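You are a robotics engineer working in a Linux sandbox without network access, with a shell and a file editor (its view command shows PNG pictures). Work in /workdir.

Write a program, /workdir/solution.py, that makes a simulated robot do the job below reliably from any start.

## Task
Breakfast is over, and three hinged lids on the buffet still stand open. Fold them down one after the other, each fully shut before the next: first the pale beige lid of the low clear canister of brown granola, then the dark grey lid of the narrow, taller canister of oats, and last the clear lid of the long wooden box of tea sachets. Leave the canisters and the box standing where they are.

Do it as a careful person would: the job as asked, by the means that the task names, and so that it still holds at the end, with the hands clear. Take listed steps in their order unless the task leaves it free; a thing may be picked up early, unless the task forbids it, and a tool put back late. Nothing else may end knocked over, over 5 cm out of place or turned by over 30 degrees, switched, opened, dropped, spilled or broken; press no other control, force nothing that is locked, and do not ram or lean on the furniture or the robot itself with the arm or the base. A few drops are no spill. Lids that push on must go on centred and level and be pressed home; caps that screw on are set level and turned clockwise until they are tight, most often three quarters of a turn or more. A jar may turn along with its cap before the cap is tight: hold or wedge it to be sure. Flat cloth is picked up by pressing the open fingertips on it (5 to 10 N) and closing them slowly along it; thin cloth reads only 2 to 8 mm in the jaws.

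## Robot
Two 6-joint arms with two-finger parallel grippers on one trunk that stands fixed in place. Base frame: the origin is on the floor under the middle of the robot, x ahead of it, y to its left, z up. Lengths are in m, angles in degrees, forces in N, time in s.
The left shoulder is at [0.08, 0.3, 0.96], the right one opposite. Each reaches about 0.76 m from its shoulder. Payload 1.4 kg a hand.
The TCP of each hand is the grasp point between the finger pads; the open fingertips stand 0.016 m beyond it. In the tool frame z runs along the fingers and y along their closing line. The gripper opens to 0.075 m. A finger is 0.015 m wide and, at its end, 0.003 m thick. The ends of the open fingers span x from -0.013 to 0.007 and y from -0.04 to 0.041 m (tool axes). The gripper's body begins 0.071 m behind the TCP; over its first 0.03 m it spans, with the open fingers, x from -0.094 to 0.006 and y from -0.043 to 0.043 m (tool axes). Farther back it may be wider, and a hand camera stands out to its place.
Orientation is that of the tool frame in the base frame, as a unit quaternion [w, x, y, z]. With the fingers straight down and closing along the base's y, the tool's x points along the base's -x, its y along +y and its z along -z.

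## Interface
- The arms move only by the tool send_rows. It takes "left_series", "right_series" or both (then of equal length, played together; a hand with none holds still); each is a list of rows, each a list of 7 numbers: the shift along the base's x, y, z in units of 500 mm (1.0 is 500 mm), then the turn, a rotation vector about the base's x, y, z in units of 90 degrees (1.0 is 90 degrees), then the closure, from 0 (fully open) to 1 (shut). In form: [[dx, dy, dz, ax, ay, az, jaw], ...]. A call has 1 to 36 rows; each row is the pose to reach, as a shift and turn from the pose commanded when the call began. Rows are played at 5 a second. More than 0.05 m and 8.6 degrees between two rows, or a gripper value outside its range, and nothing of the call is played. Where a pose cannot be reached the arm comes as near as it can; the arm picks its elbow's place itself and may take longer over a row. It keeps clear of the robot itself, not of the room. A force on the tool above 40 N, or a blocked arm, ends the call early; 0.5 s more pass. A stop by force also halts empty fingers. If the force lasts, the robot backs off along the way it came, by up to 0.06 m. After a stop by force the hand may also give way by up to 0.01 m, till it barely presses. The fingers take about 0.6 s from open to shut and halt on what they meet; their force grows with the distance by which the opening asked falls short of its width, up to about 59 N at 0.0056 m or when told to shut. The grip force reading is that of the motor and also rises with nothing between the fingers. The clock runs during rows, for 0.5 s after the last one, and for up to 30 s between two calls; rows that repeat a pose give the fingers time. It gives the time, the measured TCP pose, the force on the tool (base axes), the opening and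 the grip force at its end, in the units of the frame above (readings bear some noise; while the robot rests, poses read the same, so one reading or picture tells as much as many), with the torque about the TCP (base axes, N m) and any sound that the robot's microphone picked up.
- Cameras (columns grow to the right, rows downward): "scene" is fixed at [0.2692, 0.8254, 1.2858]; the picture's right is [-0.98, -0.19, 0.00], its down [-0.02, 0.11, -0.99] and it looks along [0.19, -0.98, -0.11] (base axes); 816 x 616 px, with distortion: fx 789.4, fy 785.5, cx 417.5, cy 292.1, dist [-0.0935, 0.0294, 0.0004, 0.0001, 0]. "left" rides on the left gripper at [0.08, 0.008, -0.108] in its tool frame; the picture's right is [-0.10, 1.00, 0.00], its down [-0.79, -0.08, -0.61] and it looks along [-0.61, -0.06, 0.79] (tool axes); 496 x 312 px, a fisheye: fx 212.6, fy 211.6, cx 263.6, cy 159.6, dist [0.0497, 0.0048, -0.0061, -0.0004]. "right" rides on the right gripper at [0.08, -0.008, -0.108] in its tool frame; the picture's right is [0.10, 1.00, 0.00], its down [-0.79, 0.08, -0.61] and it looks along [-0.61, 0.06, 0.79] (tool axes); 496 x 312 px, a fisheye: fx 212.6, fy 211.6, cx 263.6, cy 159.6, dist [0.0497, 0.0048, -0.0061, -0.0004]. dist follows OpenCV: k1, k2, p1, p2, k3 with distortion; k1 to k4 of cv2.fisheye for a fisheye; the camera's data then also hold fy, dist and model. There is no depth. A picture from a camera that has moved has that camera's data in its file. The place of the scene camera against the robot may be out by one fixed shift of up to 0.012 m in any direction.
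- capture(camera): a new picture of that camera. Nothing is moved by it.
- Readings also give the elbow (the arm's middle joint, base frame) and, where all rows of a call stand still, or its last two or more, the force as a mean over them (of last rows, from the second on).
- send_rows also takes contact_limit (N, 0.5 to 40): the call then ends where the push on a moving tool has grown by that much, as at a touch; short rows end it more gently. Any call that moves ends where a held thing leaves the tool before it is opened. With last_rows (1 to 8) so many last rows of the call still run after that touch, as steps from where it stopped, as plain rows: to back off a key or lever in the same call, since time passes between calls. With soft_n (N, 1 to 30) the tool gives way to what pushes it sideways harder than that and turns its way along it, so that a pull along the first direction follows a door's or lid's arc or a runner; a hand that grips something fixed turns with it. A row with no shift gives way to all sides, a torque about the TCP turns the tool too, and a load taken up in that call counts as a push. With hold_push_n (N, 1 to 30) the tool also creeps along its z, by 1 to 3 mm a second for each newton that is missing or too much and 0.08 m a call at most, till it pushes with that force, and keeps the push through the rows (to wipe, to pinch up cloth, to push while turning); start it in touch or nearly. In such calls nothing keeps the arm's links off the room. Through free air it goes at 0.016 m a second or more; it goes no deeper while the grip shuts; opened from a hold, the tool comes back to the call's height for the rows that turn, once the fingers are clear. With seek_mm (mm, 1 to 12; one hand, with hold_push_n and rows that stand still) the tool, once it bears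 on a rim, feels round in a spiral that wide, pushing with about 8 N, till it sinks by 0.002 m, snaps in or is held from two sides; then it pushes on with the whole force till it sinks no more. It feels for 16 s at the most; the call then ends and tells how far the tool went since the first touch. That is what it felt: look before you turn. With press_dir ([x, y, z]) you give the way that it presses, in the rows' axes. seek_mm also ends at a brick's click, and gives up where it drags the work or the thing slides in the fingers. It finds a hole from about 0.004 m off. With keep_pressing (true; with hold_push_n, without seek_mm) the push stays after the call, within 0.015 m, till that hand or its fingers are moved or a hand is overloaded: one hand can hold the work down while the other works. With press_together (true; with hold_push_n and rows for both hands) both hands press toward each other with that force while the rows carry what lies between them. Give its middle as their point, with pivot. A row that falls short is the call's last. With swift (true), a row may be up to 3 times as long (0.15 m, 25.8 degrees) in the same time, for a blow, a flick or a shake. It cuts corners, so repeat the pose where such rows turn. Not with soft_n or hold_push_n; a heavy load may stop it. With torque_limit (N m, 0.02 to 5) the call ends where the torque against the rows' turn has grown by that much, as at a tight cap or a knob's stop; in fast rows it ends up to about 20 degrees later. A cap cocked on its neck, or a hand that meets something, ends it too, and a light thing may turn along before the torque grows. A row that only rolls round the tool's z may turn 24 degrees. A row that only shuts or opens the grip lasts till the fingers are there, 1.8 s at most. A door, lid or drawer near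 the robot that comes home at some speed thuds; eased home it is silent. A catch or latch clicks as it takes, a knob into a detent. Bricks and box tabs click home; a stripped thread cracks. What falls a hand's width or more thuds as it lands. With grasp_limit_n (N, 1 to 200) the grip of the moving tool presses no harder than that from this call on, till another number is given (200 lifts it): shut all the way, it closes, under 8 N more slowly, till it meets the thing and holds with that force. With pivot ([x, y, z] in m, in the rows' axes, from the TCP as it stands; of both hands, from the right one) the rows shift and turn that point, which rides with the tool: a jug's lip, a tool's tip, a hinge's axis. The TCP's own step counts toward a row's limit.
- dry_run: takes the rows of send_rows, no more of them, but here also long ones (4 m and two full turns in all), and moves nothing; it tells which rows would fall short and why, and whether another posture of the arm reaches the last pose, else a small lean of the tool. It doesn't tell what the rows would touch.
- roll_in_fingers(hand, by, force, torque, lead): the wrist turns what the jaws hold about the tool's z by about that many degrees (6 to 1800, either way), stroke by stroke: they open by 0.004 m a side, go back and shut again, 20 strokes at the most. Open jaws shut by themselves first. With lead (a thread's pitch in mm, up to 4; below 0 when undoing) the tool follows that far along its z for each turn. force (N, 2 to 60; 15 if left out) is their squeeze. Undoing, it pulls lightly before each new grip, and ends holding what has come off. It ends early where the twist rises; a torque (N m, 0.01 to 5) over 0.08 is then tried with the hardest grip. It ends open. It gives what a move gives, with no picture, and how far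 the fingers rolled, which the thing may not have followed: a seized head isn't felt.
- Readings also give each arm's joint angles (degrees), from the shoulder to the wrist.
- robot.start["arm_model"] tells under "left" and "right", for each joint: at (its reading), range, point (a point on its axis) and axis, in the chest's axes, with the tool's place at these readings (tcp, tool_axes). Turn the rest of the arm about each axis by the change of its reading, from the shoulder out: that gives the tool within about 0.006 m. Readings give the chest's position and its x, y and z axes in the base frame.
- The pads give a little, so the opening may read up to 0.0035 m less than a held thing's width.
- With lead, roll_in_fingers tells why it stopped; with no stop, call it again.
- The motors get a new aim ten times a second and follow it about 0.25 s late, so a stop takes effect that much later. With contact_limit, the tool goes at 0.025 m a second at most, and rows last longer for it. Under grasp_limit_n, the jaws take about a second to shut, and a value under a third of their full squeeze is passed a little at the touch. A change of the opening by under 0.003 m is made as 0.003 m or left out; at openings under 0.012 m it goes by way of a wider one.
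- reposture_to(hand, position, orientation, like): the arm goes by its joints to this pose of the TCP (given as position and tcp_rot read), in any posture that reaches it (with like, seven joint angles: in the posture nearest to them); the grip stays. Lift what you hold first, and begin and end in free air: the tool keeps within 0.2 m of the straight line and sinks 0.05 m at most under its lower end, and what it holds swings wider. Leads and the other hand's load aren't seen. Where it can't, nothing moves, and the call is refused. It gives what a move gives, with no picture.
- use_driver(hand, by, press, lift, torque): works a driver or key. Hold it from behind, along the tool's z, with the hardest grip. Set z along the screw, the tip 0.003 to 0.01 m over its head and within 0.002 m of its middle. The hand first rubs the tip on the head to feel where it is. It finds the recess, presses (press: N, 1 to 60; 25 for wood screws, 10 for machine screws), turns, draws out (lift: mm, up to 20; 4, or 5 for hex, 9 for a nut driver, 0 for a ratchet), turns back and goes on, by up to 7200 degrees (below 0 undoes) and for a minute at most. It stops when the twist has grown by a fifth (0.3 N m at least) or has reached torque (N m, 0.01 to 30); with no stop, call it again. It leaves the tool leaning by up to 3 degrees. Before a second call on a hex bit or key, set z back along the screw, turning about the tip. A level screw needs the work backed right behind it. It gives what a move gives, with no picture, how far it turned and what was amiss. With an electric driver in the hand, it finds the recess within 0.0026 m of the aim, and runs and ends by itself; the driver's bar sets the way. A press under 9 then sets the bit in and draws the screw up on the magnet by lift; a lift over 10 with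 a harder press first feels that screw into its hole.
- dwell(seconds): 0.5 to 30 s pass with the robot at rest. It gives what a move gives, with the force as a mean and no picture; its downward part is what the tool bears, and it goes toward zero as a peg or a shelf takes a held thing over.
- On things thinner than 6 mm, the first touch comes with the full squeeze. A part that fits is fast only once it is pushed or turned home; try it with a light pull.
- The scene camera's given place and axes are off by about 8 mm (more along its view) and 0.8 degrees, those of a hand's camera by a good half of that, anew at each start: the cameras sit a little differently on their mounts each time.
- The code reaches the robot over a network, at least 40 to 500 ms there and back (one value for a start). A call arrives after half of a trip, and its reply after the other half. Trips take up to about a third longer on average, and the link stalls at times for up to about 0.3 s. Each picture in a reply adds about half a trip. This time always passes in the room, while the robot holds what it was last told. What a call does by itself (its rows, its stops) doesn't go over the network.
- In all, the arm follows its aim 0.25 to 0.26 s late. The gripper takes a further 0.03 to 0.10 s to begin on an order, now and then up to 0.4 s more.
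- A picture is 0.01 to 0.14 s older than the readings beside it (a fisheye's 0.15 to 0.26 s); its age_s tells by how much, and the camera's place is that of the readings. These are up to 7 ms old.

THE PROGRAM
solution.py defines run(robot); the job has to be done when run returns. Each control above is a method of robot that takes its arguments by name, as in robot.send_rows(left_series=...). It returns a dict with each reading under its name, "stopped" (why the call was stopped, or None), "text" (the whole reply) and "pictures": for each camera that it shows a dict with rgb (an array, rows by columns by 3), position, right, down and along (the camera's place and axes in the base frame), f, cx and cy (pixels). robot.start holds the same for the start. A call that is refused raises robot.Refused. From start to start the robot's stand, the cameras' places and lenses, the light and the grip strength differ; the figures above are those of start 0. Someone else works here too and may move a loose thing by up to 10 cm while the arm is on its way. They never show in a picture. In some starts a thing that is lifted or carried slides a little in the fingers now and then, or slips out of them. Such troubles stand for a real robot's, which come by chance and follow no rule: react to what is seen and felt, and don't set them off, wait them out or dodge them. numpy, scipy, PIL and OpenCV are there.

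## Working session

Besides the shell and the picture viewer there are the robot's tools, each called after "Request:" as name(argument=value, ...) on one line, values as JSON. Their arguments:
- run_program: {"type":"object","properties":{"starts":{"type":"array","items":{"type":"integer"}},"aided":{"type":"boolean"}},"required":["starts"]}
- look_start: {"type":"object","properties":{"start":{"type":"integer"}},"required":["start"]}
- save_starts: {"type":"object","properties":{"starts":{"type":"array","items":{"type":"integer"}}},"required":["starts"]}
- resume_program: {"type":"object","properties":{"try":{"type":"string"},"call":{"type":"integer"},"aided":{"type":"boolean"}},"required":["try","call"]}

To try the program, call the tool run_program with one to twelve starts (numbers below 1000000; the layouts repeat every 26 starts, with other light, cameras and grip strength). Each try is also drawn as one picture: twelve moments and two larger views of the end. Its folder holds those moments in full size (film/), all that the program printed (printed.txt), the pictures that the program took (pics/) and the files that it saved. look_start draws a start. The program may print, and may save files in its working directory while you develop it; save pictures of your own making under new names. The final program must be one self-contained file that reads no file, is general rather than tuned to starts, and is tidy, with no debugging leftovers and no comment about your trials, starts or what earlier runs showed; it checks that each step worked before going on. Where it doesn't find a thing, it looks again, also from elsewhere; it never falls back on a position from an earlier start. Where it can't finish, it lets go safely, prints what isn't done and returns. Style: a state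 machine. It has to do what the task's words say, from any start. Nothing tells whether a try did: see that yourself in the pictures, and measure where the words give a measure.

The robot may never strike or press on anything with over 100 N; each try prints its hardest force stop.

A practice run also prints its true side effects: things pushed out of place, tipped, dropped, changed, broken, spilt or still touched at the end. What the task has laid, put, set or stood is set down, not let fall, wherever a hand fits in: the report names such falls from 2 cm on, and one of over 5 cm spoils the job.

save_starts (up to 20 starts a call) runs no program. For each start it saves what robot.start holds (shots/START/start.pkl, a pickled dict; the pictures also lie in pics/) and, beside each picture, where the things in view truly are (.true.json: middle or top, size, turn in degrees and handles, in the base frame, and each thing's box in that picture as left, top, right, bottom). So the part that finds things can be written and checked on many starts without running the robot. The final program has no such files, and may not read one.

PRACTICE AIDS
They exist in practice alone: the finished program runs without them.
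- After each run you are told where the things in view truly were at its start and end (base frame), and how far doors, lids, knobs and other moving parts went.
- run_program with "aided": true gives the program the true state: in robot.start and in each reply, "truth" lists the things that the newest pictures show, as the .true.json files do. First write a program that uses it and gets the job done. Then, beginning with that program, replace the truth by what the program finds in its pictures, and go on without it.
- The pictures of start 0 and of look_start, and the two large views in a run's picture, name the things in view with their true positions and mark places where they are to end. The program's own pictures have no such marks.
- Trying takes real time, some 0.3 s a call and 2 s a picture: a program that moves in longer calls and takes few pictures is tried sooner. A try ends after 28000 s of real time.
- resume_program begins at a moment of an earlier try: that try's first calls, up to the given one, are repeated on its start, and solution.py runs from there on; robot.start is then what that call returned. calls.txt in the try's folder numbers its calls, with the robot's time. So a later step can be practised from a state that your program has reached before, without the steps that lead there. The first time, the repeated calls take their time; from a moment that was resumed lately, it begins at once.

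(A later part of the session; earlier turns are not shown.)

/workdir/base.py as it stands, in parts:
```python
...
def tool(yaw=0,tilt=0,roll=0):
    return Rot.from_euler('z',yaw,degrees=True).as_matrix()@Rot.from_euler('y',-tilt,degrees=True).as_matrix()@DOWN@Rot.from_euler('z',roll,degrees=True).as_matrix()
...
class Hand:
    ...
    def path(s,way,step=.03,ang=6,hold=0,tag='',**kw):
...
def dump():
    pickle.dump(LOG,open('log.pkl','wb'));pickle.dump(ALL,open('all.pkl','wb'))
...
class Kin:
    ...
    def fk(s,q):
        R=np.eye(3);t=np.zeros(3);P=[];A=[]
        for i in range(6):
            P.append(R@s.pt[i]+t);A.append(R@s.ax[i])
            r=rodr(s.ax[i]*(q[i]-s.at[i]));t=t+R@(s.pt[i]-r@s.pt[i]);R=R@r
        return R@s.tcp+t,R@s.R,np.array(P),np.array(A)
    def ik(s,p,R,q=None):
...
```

View /workdir/pics/a.png

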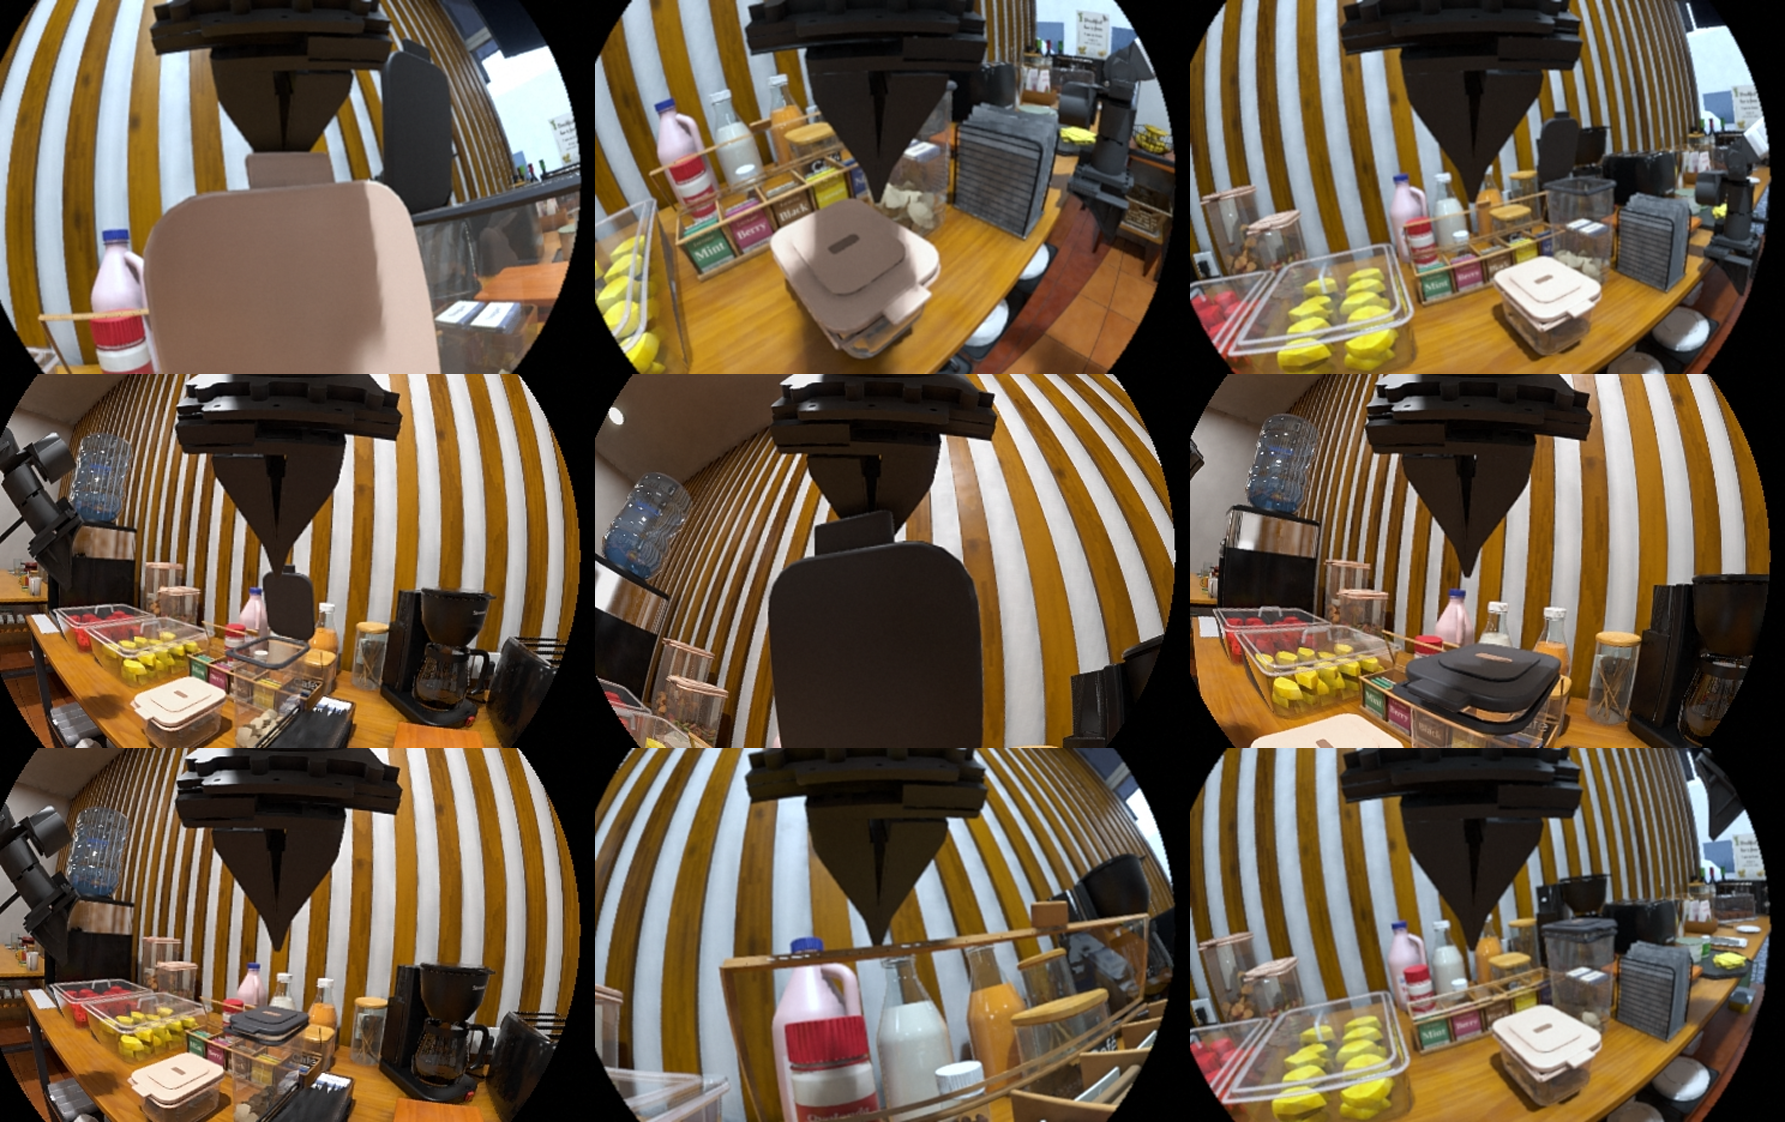

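```bash
cd /workdir; python3 - <<'E'
import pickle
L=pickle.load(open('runs/006_start10/log.pkl','rb'))
T={}
for t,s,r,m in L:
    for x in r['truth']:
        if x['name'] in('tea box','cinnamon jar','creamer jar','lid','ground coffee jar lid','tea box lid'): T[x['name']]=x
for x in T.values(): print(x)
E
cat > e5.py <<'E'
TR={}
def upd(r):
    for t in r['truth']: TR[t['name']]=t
UP=np.array([0,0,1.])
class Lid:
    def __init__(s,name,Ln,front,th,dy,mid):
        s.name=name;s.L=Ln;s.front=front;s.th=th;s.dy=dy;s.mid=mid
    def get(s):
        t=TR[s.name];s.P=np.array(t['pivot']);s.h=np.array(t['axis'],float);s.h/=np.linalg.norm(s.h);s.f=np.cross(UP,s.h);s.a=t['now']
    def un(s,a):
        a=np.radians(a);return s.f*np.cos(a)+UP*np.sin(a),-s.f*np.sin(a)+UP*np.cos(a)
def heading(H,p): return np.degrees(np.arctan2(p[1]-H.K.pt[0][1],p[0]-H.K.pt[0][0]))
def contact(H,B,a,lift=0,mint=12):
    u,n=B.un(a);w=np.interp(a,[12,45],[0,1])
    E=B.P+(B.front+w*(B.L-B.front))*u+B.th*n+B.h*B.dy+UP*lift
    d=.02+.012*w
    for t in np.arange(mint,110,1.):
        R=tool(heading(H,E),t);z=R[:,2]
        k=np.clip(z@n/.3+.5,0,1)
        p=E+d*(k*z-(1-k)*u)-R[:,0]*.007-.016*z
        if H.K.ik(p,R) is not None: return p,R
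    raise Exception('reach')
def lookpose(H,X,D,v0,off=18):
    y=heading(H,X)
    for v in range(v0,110,2):
        R=tool(y,v-off);c=X-D*tool(y,v)[:,2];p=c-R@[.08,0,-.108]
        if H.K.ik(p,R) is not None: return p,R
def mv(H,way,**k):
    r=H.path(way,**k);upd(r)
    x=[l for l in r['text'].split('\n') if 'heard' in l or 'reach' in l]
    if x: print('      ',x)
    return r
def shot(H,tag):
    r=H.shot(tag);upd(r);r['TR']=dict(TR)
def close(robot,H,B,k):
    B.get()
    look=lookpose(H,B.P+B.f*B.mid[0]+UP*B.mid[1]+B.h*B.dy*.5,.33,56)
    mv(H,[look],hold=2,tag='look');shot(H,k+'look');B.get()
    p,R=contact(H,B,B.a+8,lift=.04)
    mv(H,[(p-R[:,2]*.10+UP*.0,R)] if H.K.ik(p-R[:,2]*.10,R) is not None else [look],hold=2,tag='near');shot(H,k+'near')
    mv(H,[(p,R)],hold=2,tag='hover');shot(H,k+'hover');B.get()
    way=[contact(H,B,a) for a in np.linspace(B.a+13,3,16)]
    mv(H,way,step=.01,hold=2,tag='fold')
    p,R=contact(H,B,0,lift=.07)
    mv(H,[(p,R)],hold=2,tag='up');shot(H,k+'up');B.get()
    mv(H,[contact(H,B,0,lift=.02),contact(H,B,0,lift=-.006)],step=.008,hold=2,tag='touch')
    q0=np.radians(H.r[H.side+'_joint angles'])[H.K.k]
    a,b,PP,A=H.K.fk(q0);tip=a+b[:,2]*.016
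    off=np.array(H.r[H.side+'_position'])-a
    Jv=np.cross(A,tip-PP);KP=np.array([80,80,80,10,10,10.]);fs=[]
    print('q0',np.degrees(q0).round(0),'tip',tip.round(4))
    for F in range(4,40,2):
        q=q0+Jv@np.array([0,0,-F])/KP
        if np.degrees(q[3])>86: print('J5 limit');break
        p,R=H.K.fk(q)[:2];fs.append((p+off,R))
        r=mv(H,[(p+off,R)],step=.01,hold=2,tag=f'F={F}')
        if r['stopped'] or 'click' in r['text']: break
    print('RESULT',k,F,r.get(H.side+'_mean force'),'click' in r['text'],TR[B.name]['now'],((np.array(r[H.side+'_position'])-a-off)*1000).round(1))
    mv(H,fs[::-2]+[(a+off,b),contact(H,B,0,lift=.07)],hold=2,tag='release');shot(H,k+'done')
    mv(H,[look],hold=2,tag='back');shot(H,k+'back')
def run(robot):
  try:
    L=Hand(robot,'left');Rr=Hand(robot,'right');upd(robot.start)
    L.K=Kin(robot.start,'left');Rr.K=Kin(robot.start,'right')
    L.jaw=1;Rr.jaw=1
    SL=((.27,.23,1.18),tool(-18,45));SR=((.28,-.23,1.22),tool(24,52))
    mv(L,[((.28,.3,1.0),tool(0,5,0)),((.27,.26,1.10),tool(-12,27,0)),SL],hold=2);shot(L,'SL')
    mv(Rr,[((.28,-.3,1.0),tool(0,5,0)),((.27,-.26,1.10),tool(12,27,0)),SR],hold=2);shot(Rr,'SR')
    close(robot,L,Lid('granola canister lid',.150,.143,.011,0,(.04,.045)),'g')
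    mv(L,[SL],hold=2);shot(L,'SL2')
    close(robot,Rr,Lid('oats canister lid',.130,.123,.011,0,(.04,.02)),'o')
    mv(Rr,[SR],hold=2)
    close(robot,L,Lid('tea box lid',.095,.095,.004,.11,(.05,.0)),'t')
    mv(L,[SL],hold=2);shot(L,'SL3')
  finally: dump()
E
cat base.py e5.py > solution.py
```

```text
{'name': 'tea box lid', 'centre': [0.714, 0.075, 0.982], 'handles': [[0.661, 0.076, 0.984]], 'moves': 'turns', 'axis': [0.02, 1.0, 0.0], 'pivot': [0.761, 0.074, 0.979], 'now': 2.6, 'shut_open': [0.0, 100.0]}
{'name': 'tea box', 'centre': [0.715, 0.075, 0.937], 'size': [0.345, 0.09, 0.075], 'yaw': -91.0, 'tilt': 0, 'foot_top_z': [0.9, 0.975]}
{'name': 'ground coffee jar lid', 'centre': [0.835, -0.044, 0.999], 'size': [0.1, 0.1, 0.013], 'yaw': -90.0, 'tilt': 0, 'foot_top_z': [0.993, 1.006]}
{'name': 'lid', 'centre': [0.825, 0.206, 1.025], 'size': [0.06, 0.06, 0.028], 'yaw': -90.0, 'tilt': 0, 'foot_top_z': [1.011, 1.039]}
{'name': 'creamer jar', 'centre': [0.825, 0.206, 0.968], 'size': [0.06, 0.06, 0.136], 'yaw': -90.0, 'tilt': 0, 'foot_top_z': [0.9, 1.036]}
{'name': 'cinnamon jar', 'centre': [0.82, 0.108, 0.939], 'size': [0.04, 0.04, 0.079], 'yaw': -90.0, 'tilt': 0, 'foot_top_z': [0.9, 0.979]}
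```

Request:
run_program(starts=[10,0,2], aided=true)

```text
start 10: the program ran to its end; ended at 127 s after 65 calls; force stops 0; side effects: none; picture: runs/008_start10/film.png
truly, at the start (base frame, m): granola canister lid middle [0.595, 0.08, 1.051], turned to 95.0 degrees (shut 0.0, open 150.0); oats canister lid middle [0.625, -0.06, 1.165], turned to 70.0 degrees (shut 0.0, open 150.0); tea box lid middle [0.742, 0.075, 1.022], turned to 65.0 degrees (shut 0.0, open 100.0); napkin wad middle [0.484, -0.194, 0.983], turned -90.0 degrees; napkin holder middle [0.484, -0.168, 0.97], turned -90.0 degrees; napkin wad middle [0.484, -0.177, 0.98], turned -90.0 degrees; napkin wad middle [0.484, -0.159, 0.977], turned -90.0 degrees; napkin wad middle [0.484, -0.142, 0.974], turned -90.0 degrees; pineapple slice middle [0.559, 0.356, 0.913], turned -93.0 degrees; pineapple slice middle [0.564, 0.346, 0.932], turned 95.0 degrees; pineapple slice middle [0.553, 0.446, 0.951], turned -89.0 degrees; pineapple slice middle [0.555, 0.457, 0.913], turned -88.0 degrees; granola canister middle [0.51, 0.08, 0.938], turned -90.0 degrees; pineapple slice middle [0.56, 0.458, 0.932], turned -85.0 degrees; serving board middle [0.603, -0.359, 0.92], turned -90.0 degrees; pineapple slice middle [0.613, 0.345, 0.913], turned -92.0 degrees
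truly, at the end (base frame, m): granola canister lid middle [0.508, 0.08, 0.981], turned to -0.0 degrees (shut 0.0, open 150.0); oats canister lid middle [0.578, -0.06, 1.107], turned to -0.0 degrees (shut 0.0, open 150.0); tea box lid middle [0.714, 0.075, 0.98], turned to -0.0 degrees (shut 0.0, open 100.0); napkin wad middle [0.484, -0.194, 0.983], turned -90.0 degrees; napkin wad middle [0.484, -0.177, 0.98], turned -90.0 degrees; napkin wad middle [0.484, -0.159, 0.977], turned -90.0 degrees; napkin wad middle [0.484, -0.142, 0.974], turned -90.0 degrees; napkin holder middle [0.484, -0.168, 0.97], turned -90.0 degrees; granola canister middle [0.51, 0.08, 0.938], turned -90.0 degrees; pineapple slice middle [0.564, 0.346, 0.932], turned 95.0 degrees; oats canister middle [0.58, -0.06, 1.001], turned -90.0 degrees; pineapple slice middle [0.559, 0.356, 0.913], turned -93.0 degrees; pineapple slice middle [0.553, 0.446, 0.951], turned -89.0 degrees; pineapple slice middle [0.611, 0.343, 0.951], turned -90.0 degrees; sugar sachet middle [0.629, -0.149, 0.972], turned -89.0 degrees; sugar sachet middle [0.629, -0.149, 0.967], turned -90.0 degrees
truly, parts that move: granola canister lid turns from 0 (shut) to 150 (open) degrees: 95 at the start, -0 to 95 on the way, -0 at the end; oats canister lid turns from 0 (shut) to 150 (open) degrees: 70 at the start, -0 to 70 on the way, -0 at the end; tea box lid turns from 0 (shut) to 100 (open) degrees: 65 at the start, -0 to 65 on the way, -0 at the end
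1.3 -0.8  1.9] [-0.1  0.  -0.2] F [-3.0, -0.8, -2.9] None  gran=-0.0 oats=-0.0 tea =65.0
back right t 82.8 cmd [ 0.442 -0.131  1.231] err [ 2.2  3.8 -3.1] [-0.1  0.5  0.4] F [-1.1, 0.1, -1.4] None  gran=-0.0 oats=-0.0 tea =65.0
 right t 85.7 cmd [ 0.28 -0.23  1.22] err [3.7 1.1 2. ] [ 0.2 -0.5 -0.6] F [0.6, 1.8, 2.4] None  gran=-0.0 oats=-0.0 tea =65.0 can=[0.51, 0.08, 0.938] -90.0 0
look left t 89.0 cmd [0.558 0.17  1.112] err [-0.7 -1.6  3.9] [-0.1 -0.6 -0.3] F [-7.2, 0.8, -4.7] None  gran=-0.0 oats=-0.0 tea =65.0 can=[0.51, 0.08, 0.938] -90.0 0
near left t 92.2 cmd [0.659 0.198 1.131] err [-0.9 -3.   4.7] [-0.2 -0.3 -0.3] F [1.3, 0.3, 1.0] None  gran=-0.0 oats=-0.0 tea =65.0
hover left t 94.5 cmd [0.756 0.182 1.115] err [-3.3 -1.4  6.2] [-0.3 -0.9 -0.2] F [-7.9, 2.1, -3.2] None  gran=-0.0 oats=-0.0 tea =65.0
fold left t 103.2 cmd [0.681 0.187 1.003] err [0.5 1.5 2.9] [-0.  -0.7  0.2] F [-5.8, 1.6, -2.7] None  gran=-0.0 oats=-0.0 tea =5.6
up left t 105.1 cmd [0.679 0.187 1.068] err [ 1.5  2.9 -7.8] [0.1 0.7 0.3] F [-7.6, 1.0, -4.1] None  gran=-0.0 oats=-0.0 tea =5.6
touch left t 109.1 cmd [0.681 0.187 0.993] err [3.  0.7 8.1] [-0.4 -1.5  0.2] F [1.3, 0.3, 1.5] None  gran=-0.0 oats=-0.0 tea =2.5
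q0 [10. 55. 31. 43. 90. -0.] tip [0.6958 0.1858 0.9909]
F=4 left t 111.0 cmd [0.669 0.19  0.964] err [14.7 -1.5 34.9] [-1.1 -6.5  0.1] F [-4.8, 0.6, 1.8] None  gran=-0.0 oats=-0.0 tea =2.2
F=6 left t 112.6 cmd [0.66  0.192 0.947] err [25.7 -3.9 51.1] [ -1.7 -10.3  -0. ] F [-0.5, -0.5, 5.0] None  gran=-0.0 oats=-0.0 tea =2.0
F=8 left t 114.1 cmd [0.651 0.193 0.93 ] err [30.2 -5.1 67. ] [ -2.1 -12.8   0. ] F [-4.7, 1.6, 4.9] None  gran=-0.0 oats=-0.0 tea =1.9
F=10 left t 115.7 cmd [0.642 0.195 0.914] err [38.1 -6.6 81.7] [ -2.6 -15.7   0.2] F [-5.6, 1.7, 6.8] None  gran=-0.0 oats=-0.0 tea =1.7
F=12 left t 117.2 cmd [0.631 0.197 0.898] err [46.6 -8.4 93.3] [ -3.  -18.6   0.1] F [-8.2, 1.8, 8.2] None  gran=-0.0 oats=-0.0 tea =-0.0
       ['heard: click']
RESULT t 12 [-4.15, 0.91, 9.12] True -0.0 [-6.1  1.1 -9.2]
release left t 120.6 cmd [0.679 0.187 1.068] err [ 1.9  0.5 -3. ] [-0.1  0.   0.2] F [3.6, 0.4, 0.9] None  gran=-0.0 oats=-0.0 tea =-0.0
back left t 123.1 cmd [0.558 0.17  1.112] err [ 1.7  1.3 -9.2] [ 0.1  0.9 -0. ] F [0.4, 0.1, -1.6] None  gran=-0.0 oats=-0.0 tea =-0.0 can=[0.51, 0.08, 0.938] -90.0 0
 left t 126.8 cmd [0.27 0.23 1.18] err [ 1.  -1.8 -1. ] [ 0.   0.2 -0.3] F [1.3, 1.2, -0.8] None  gran=-0.0 oats=-0.0 tea =-0.0 can=[0.51, 0.08, 0.938] -90.0 0

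start 0: the program ran to its end; ended at 120 s after 67 calls; force stops 0; side effects: none; picture: runs/008_start0/film.png
truly, at the start (base frame, m): granola canister lid middle [0.547, 0.178, 1.051], turned to 95.1 degrees (shut 0.0, open 150.0); oats canister lid middle [0.575, 0.04, 1.165], turned to 70.0 degrees (shut 0.0, open 150.0); tea box lid middle [0.692, 0.175, 1.022], turned to 65.0 degrees (shut 0.0, open 100.0); granola canister middle [0.462, 0.18, 0.938], turned -91.0 degrees; cheese slice middle [0.397, -0.493, 0.915], turned -38.0 degrees; cheese slice middle [0.399, -0.491, 0.924], turned 40.0 degrees; cheese slice middle [0.41, -0.496, 0.912], turned -64.0 degrees; cheese slice middle [0.411, -0.5, 0.921], turned 14.0 degrees; cheese slice middle [0.399, -0.511, 0.927], turned 66.0 degrees; cheese slice middle [0.401, -0.513, 0.918], turned -12.0 degrees; cheese slice middle [0.403, -0.513, 0.909], turned -90.0 degrees; cheese platter middle [0.458, -0.496, 0.908], turned -90.0 degrees; serving board middle [0.553, -0.259, 0.92], turned -90.0 degrees; cream cheese tub middle [0.518, -0.436, 0.943], turned -75.0 degrees; pineapple slice middle [0.509, 0.456, 0.913], turned -93.0 degrees; pineapple slice middle [0.514, 0.446, 0.932], turned 95.0 degrees
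truly, at the end (base frame, m): granola canister lid middle [0.46, 0.18, 0.981], turned to -0.0 degrees (shut 0.0, open 150.0); oats canister lid middle [0.528, 0.04, 1.107], turned to -0.0 degrees (shut 0.0, open 150.0); tea box lid middle [0.664, 0.175, 0.98], turned to -0.0 degrees (shut 0.0, open 100.0); napkin wad middle [0.434, -0.094, 0.983], turned -90.0 degrees; napkin wad middle [0.434, -0.077, 0.98], turned -90.0 degrees; granola canister middle [0.462, 0.18, 0.938], turned -91.0 degrees; napkin wad middle [0.434, -0.059, 0.977], turned -90.0 degrees; napkin wad middle [0.434, -0.042, 0.974], turned -90.0 degrees; napkin holder middle [0.434, -0.068, 0.97], turned -90.0 degrees; oats canister middle [0.53, 0.04, 1.001], turned -90.0 degrees; cream cheese tub lid middle [0.518, -0.436, 0.981], turned -75.0 degrees; serving board middle [0.553, -0.259, 0.92], turned -90.0 degrees; cheese slice middle [0.399, -0.491, 0.924], turned 40.0 degrees; cheese slice middle [0.397, -0.493, 0.915], turned -38.0 degrees; pineapple slice middle [0.514, 0.446, 0.932], turned 95.0 degrees; cheese slice middle [0.411, -0.5, 0.921], turned 14.0 degrees
truly, parts that move: granola canister lid turns from 0 (shut) to 150 (open) degrees: 95.1 at the start, -0 to 95.1 on the way, -0 at the end; oats canister lid turns from 0 (shut) to 150 (open) degrees: 70 at the start, -0 to 70 on the way, -0 at the end; tea box lid turns from 0 (shut) to 100 (open) degrees: 65 at the start, -0 to 65 on the way, -0 at the end
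-2.3] None  gran=-0.0 oats=-0.0 tea =65.0 can=[0.462, 0.18, 0.938] -91.0 0
 right t 81.7 cmd [ 0.28 -0.23  1.22] err [ 2.5 -0.5  1.9] [-0.  -0.3  0.1] F [-0.1, -0.8, -0.4] None  gran=-0.0 oats=-0.0 tea =65.0 can=[0.462, 0.18, 0.938] -91.0 0
look left t 84.6 cmd [0.519 0.247 1.128] err [ 0.1 -4.2  3.7] [-0.2 -0.5 -0.7] F [-5.0, 0.6, -4.5] None  gran=-0.0 oats=-0.0 tea =65.0 can=[0.462, 0.18, 0.938] -91.0 0
near left t 87.1 cmd [0.615 0.286 1.15 ] err [ 0.  -1.9 -6.1] [ 0.1  0.9 -0.3] F [5.3, -1.2, 3.6] None  gran=-0.0 oats=-0.0 tea =65.0
hover left t 89.3 cmd [0.707 0.284 1.111] err [-1.2 -2.8  7.3] [-0.  -0.7 -0.4] F [-8.1, -0.1, -3.5] None  gran=-0.0 oats=-0.0 tea =65.0
fold left t 97.0 cmd [0.634 0.286 1.004] err [-0.8 -0.9  6.1] [ 0.  -0.7 -0.1] F [1.3, -0.3, 1.5] None  gran=-0.0 oats=-0.0 tea =4.7
up left t 98.8 cmd [0.632 0.286 1.069] err [ 1.1  2.1 -3.4] [-0.2  0.6  0.1] F [-0.1, -0.2, -2.3] None  gran=-0.0 oats=-0.0 tea =4.7
touch left t 102.5 cmd [0.634 0.286 0.994] err [-0.3  0.3 12. ] [-0.  -1.6  0. ] F [2.1, -0.2, 4.2] None  gran=-0.0 oats=-0.0 tea =2.3
q0 [ 1. 51. 31. 60. 90.  0.] tip [0.6441 0.2859 0.9932]
F=4 left t 104.0 cmd [0.621 0.286 0.979] err [11.8 -0.6 25.7] [-0.2 -5.9  0.1] F [4.9, -0.1, 6.6] None  gran=-0.0 oats=-0.0 tea =2.2
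F=6 left t 105.5 cmd [0.615 0.286 0.966] err [18.5  0.  37.8] [-0.2 -8.3  0.1] F [-4.7, -0.5, 2.1] None  gran=-0.0 oats=-0.0 tea =2.2
F=8 left t 107.0 cmd [0.607 0.287 0.954] err [25.8 -0.8 48.9] [ -0.3 -11.   -0. ] F [3.5, 0.1, 9.2] None  gran=-0.0 oats=-0.0 tea =1.9
F=10 left t 108.5 cmd [0.6   0.287 0.942] err [33.2 -0.4 59.8] [ -0.3 -13.4  -0. ] F [2.2, 0.2, 10.3] None  gran=-0.0 oats=-0.0 tea =1.7
F=12 left t 110.0 cmd [0.592 0.287 0.931] err [40.  -0.7 69.8] [ -0.3 -15.8   0.1] F [-2.1, 1.2, 9.1] None  gran=-0.0 oats=-0.0 tea =1.4
F=14 left t 111.4 cmd [0.584 0.287 0.92 ] err [47.7 -0.7 77.8] [ -0.4 -17.9   0.1] F [-5.1, -0.2, 9.9] None  gran=-0.0 oats=-0.0 tea =-0.0
       ['heard: click']
RESULT t 14 [-4.17, 0.49, 10.05] True -0.0 [-2.4  0.5 -8.1]
release left t 114.3 cmd [0.632 0.286 1.069] err [  0.7  -0.1 -10. ] [0.1 0.8 0.1] F [1.6, -0.2, -1.0] None  gran=-0.0 oats=-0.0 tea =-0.0
back left t 116.6 cmd [0.519 0.247 1.128] err [ 2.8  2.7 -5.1] [0.1 0.6 0.2] F [0.8, 0.3, -1.4] None  gran=-0.0 oats=-0.0 tea =-0.0 can=[0.462, 0.18, 0.938] -91.0 0
 left t 119.7 cmd [0.27 0.23 1.18] err [ 2.1 -1.2  2.2] [-0.1 -0.6 -0.3] F [1.6, 0.8, 2.6] None  gran=-0.0 oats=-0.0 tea =-0.0 can=[0.462, 0.18, 0.938] -91.0 0

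start 2: the program ran to its end; ended at 112 s after 63 calls; force stops 0; side effects: none; picture: runs/008_start2/film.png
truly, at the start (base frame, m): granola canister lid middle [0.545, 0.13, 1.051], turned to 95.0 degrees (shut 0.0, open 150.0); oats canister lid middle [0.575, -0.01, 1.165], turned to 70.0 degrees (shut 0.0, open 150.0); tea box lid middle [0.692, 0.125, 1.022], turned to 65.0 degrees (shut 0.0, open 100.0); napkin wad middle [0.434, -0.144, 0.983], turned -90.0 degrees; napkin holder middle [0.434, -0.118, 0.97], turned -90.0 degrees; granola canister middle [0.46, 0.13, 0.938], turned -90.0 degrees; pineapple slice middle [0.509, 0.406, 0.913], turned -93.0 degrees; napkin wad middle [0.434, -0.127, 0.98], turned -90.0 degrees; pineapple slice middle [0.514, 0.396, 0.932], turned 95.0 degrees; napkin wad middle [0.434, -0.109, 0.977], turned -90.0 degrees; serving board middle [0.553, -0.309, 0.92], turned -90.0 degrees; napkin wad middle [0.434, -0.092, 0.974], turned -90.0 degrees; cheese slice middle [0.399, -0.541, 0.924], turned 40.0 degrees; cheese slice middle [0.397, -0.543, 0.915], turned -38.0 degrees; cheese slice middle [0.41, -0.546, 0.912], turned -64.0 degrees; cheese slice middle [0.411, -0.55, 0.921], turned 14.0 degrees
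truly, at the end (base frame, m): granola canister lid middle [0.458, 0.13, 0.981], turned to -0.0 degrees (shut 0.0, open 150.0); oats canister lid middle [0.528, -0.01, 1.107], turned to -0.0 degrees (shut 0.0, open 150.0); tea box lid middle [0.664, 0.125, 0.98], turned to -0.0 degrees (shut 0.0, open 100.0); napkin wad middle [0.434, -0.144, 0.983], turned -90.0 degrees; napkin wad middle [0.434, -0.127, 0.98], turned -90.0 degrees; napkin wad middle [0.434, -0.109, 0.977], turned -90.0 degrees; napkin wad middle [0.434, -0.092, 0.974], turned -90.0 degrees; napkin holder middle [0.434, -0.118, 0.97], turned -90.0 degrees; granola canister middle [0.46, 0.13, 0.938], turned -90.0 degrees; pineapple slice middle [0.514, 0.396, 0.932], turned 95.0 degrees; oats canister middle [0.53, -0.01, 1.001], turned -90.0 degrees; serving board middle [0.553, -0.309, 0.92], turned -90.0 degrees; sugar sachet middle [0.579, -0.099, 0.972], turned -89.0 degrees; pineapple slice middle [0.509, 0.406, 0.913], turned -93.0 degrees; pineapple slice middle [0.561, 0.393, 0.951], turned -90.0 degrees; cream cheese tub lid middle [0.518, -0.486, 0.981], turned -75.0 degrees
truly, parts that move: granola canister lid turns from 0 (shut) to 150 (open) degrees: 95 at the start, -0 to 95 on the way, -0 at the end; oats canister lid turns from 0 (shut) to 150 (open) degrees: 70 at the start, -0 to 70 on the way, -0 at the end; tea box lid turns from 0 (shut) to 100 (open) degrees: 65 at the start, -0 to 65 on the way, -0 at the end
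 err [2.6 0.3 1.4] [ 0.1 -0.3 -0.1] F [1.0, 2.8, 4.9] None  gran=-0.0 oats=-0.0 tea =65.0 can=[0.46, 0.13, 0.938] -90.0 0
look left t 75.1 cmd [0.521 0.208 1.128] err [-0.5 -1.5  2.8] [ 0.1 -0.2 -0.7] F [-4.8, 0.8, -4.5] None  gran=-0.0 oats=-0.0 tea =65.0 can=[0.46, 0.13, 0.938] -90.0 0
near left t 77.6 cmd [0.615 0.242 1.15 ] err [ 0.5 -3.8 -4. ] [ 0.4  0.7 -0.3] F [4.8, -1.2, 3.3] None  gran=-0.0 oats=-0.0 tea =65.0
hover left t 79.7 cmd [0.707 0.233 1.111] err [-1.5 -0.4  4. ] [ 0.2 -0.3 -0.1] F [-6.1, -0.7, -2.9] None  gran=-0.0 oats=-0.0 tea =65.0
fold left t 87.3 cmd [0.634 0.236 1.004] err [0.9 1.1 0. ] [0.1 0.  0.1] F [1.6, -0.2, 1.1] None  gran=-0.0 oats=-0.0 tea =5.3
up left t 89.1 cmd [0.631 0.236 1.069] err [ 1.8  0.9 -8.3] [0.2 0.9 0.1] F [-1.5, 0.9, -1.5] None  gran=-0.0 oats=-0.0 tea =5.3
touch left t 92.8 cmd [0.634 0.236 0.994] err [-0.7  0.9  7.1] [ 0.  -0.7  0.2] F [-5.2, 1.3, -1.3] None  gran=-0.0 oats=-0.0 tea =3.1
q0 [ 6. 55. 24. 64. 90. -0.] tip [0.6431 0.2357 0.9886]
F=4 left t 94.5 cmd [0.621 0.238 0.975] err [11.2 -1.2 23.9] [-0.4 -5.  -0. ] F [3.2, 0.5, 4.5] None  gran=-0.0 oats=-0.0 tea =2.3
F=6 left t 95.9 cmd [0.615 0.239 0.962] err [17.6 -1.6 35.6] [-0.6 -7.7  0.1] F [0.9, 0.7, 5.7] None  gran=-0.0 oats=-0.0 tea =2.1
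F=8 left t 97.3 cmd [0.608 0.24  0.95 ] err [24.5 -1.2 46.6] [ -0.9 -10.    0.1] F [0.4, -0.1, 7.4] None  gran=-0.0 oats=-0.0 tea =2.0
F=10 left t 98.8 cmd [0.601 0.24  0.938] err [31.4 -2.8 58. ] [ -1.1 -12.7   0. ] F [1.4, 0.2, 9.4] None  gran=-0.0 oats=-0.0 tea =1.9
F=12 left t 100.2 cmd [0.593 0.241 0.927] err [38.  -3.2 68.2] [ -1.3 -15.    0. ] F [-2.9, 0.6, 8.7] None  gran=-0.0 oats=-0.0 tea =1.8
F=14 left t 101.7 cmd [0.585 0.242 0.916] err [45.3 -4.  77.5] [ -1.5 -17.4   0. ] F [-3.4, 0.4, 10.0] None  gran=-0.0 oats=-0.0 tea =1.7
F=16 left t 103.1 cmd [0.577 0.243 0.906] err [53.1 -4.8 85.2] [ -1.7 -19.6   0.1] F [-4.1, 1.0, 12.1] None  gran=-0.0 oats=-0.0 tea =-0.0
       ['heard: click']
RESULT t 16 [-4.5, 0.59, 11.59] True -0.0 [-3.4  1.4 -9.8]
release left t 105.9 cmd [0.631 0.236 1.069] err [ 0.7  0.5 -7.6] [0.3 1.2 0.2] F [-1.4, -0.1, -2.3] None  gran=-0.0 oats=-0.0 tea =-0.0
back left t 108.2 cmd [0.521 0.208 1.128] err [ 1.1  3.1 -4.3] [ 0.2  0.6 -0.2] F [-1.1, 0.5, -2.4] None  gran=-0.0 oats=-0.0 tea =-0.0 can=[0.46, 0.13, 0.938] -90.0 0
 left t 111.2 cmd [0.27 0.23 1.18] err [ 1.3 -1.2  2.1] [ 0.2 -0.3 -0.2] F [1.3, 1.9, 2.3] None  gran=-0.0 oats=-0.0 tea =-0.0 can=[0.46, 0.13, 0.938] -90.0 0
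```

```bash
cd /workdir; grep -h RESULT runs/008*/printed.txt; cat > quiet.py <<'E'
import builtins
_f=open('out.txt','w')
def print(*a,**k):
    builtins.print(*a,file=_f,flush=True)
    if a and a[0]=='RESULT': builtins.print(*a)
E
cat quiet.py base.py e5.py > solution.py
```

```text
RESULT g 10 [-0.79, 0.31, 6.98] True 0.2 [-0.5  0.  -4.6]
RESULT o 12 [-5.67, -4.42, 5.6] True -0.0 [-5.  -4.  -8.3]
RESULT t 14 [-4.17, 0.49, 10.05] True -0.0 [-2.4  0.5 -8.1]
RESULT g 10 [2.91, -1.1, 9.12] True 0.4 [-0.9 -0.2 -5.3]
RESULT o 10 [-0.77, -0.73, 8.13] True -0.0 [-1.9 -1.4 -6.9]
RESULT t 12 [-4.15, 0.91, 9.12] True -0.0 [-6.1  1.1 -9.2]
RESULT g 4 [2.27, -1.38, 4.69] True 0.4 [ 0.3  0.7 -2. ]
RESULT o 8 [1.3, 1.16, 8.57] True -0.0 [-2.2 -1.7 -5.5]
RESULT t 16 [-4.5, 0.59, 11.59] True -0.0 [-3.4  1.4 -9.8]
```

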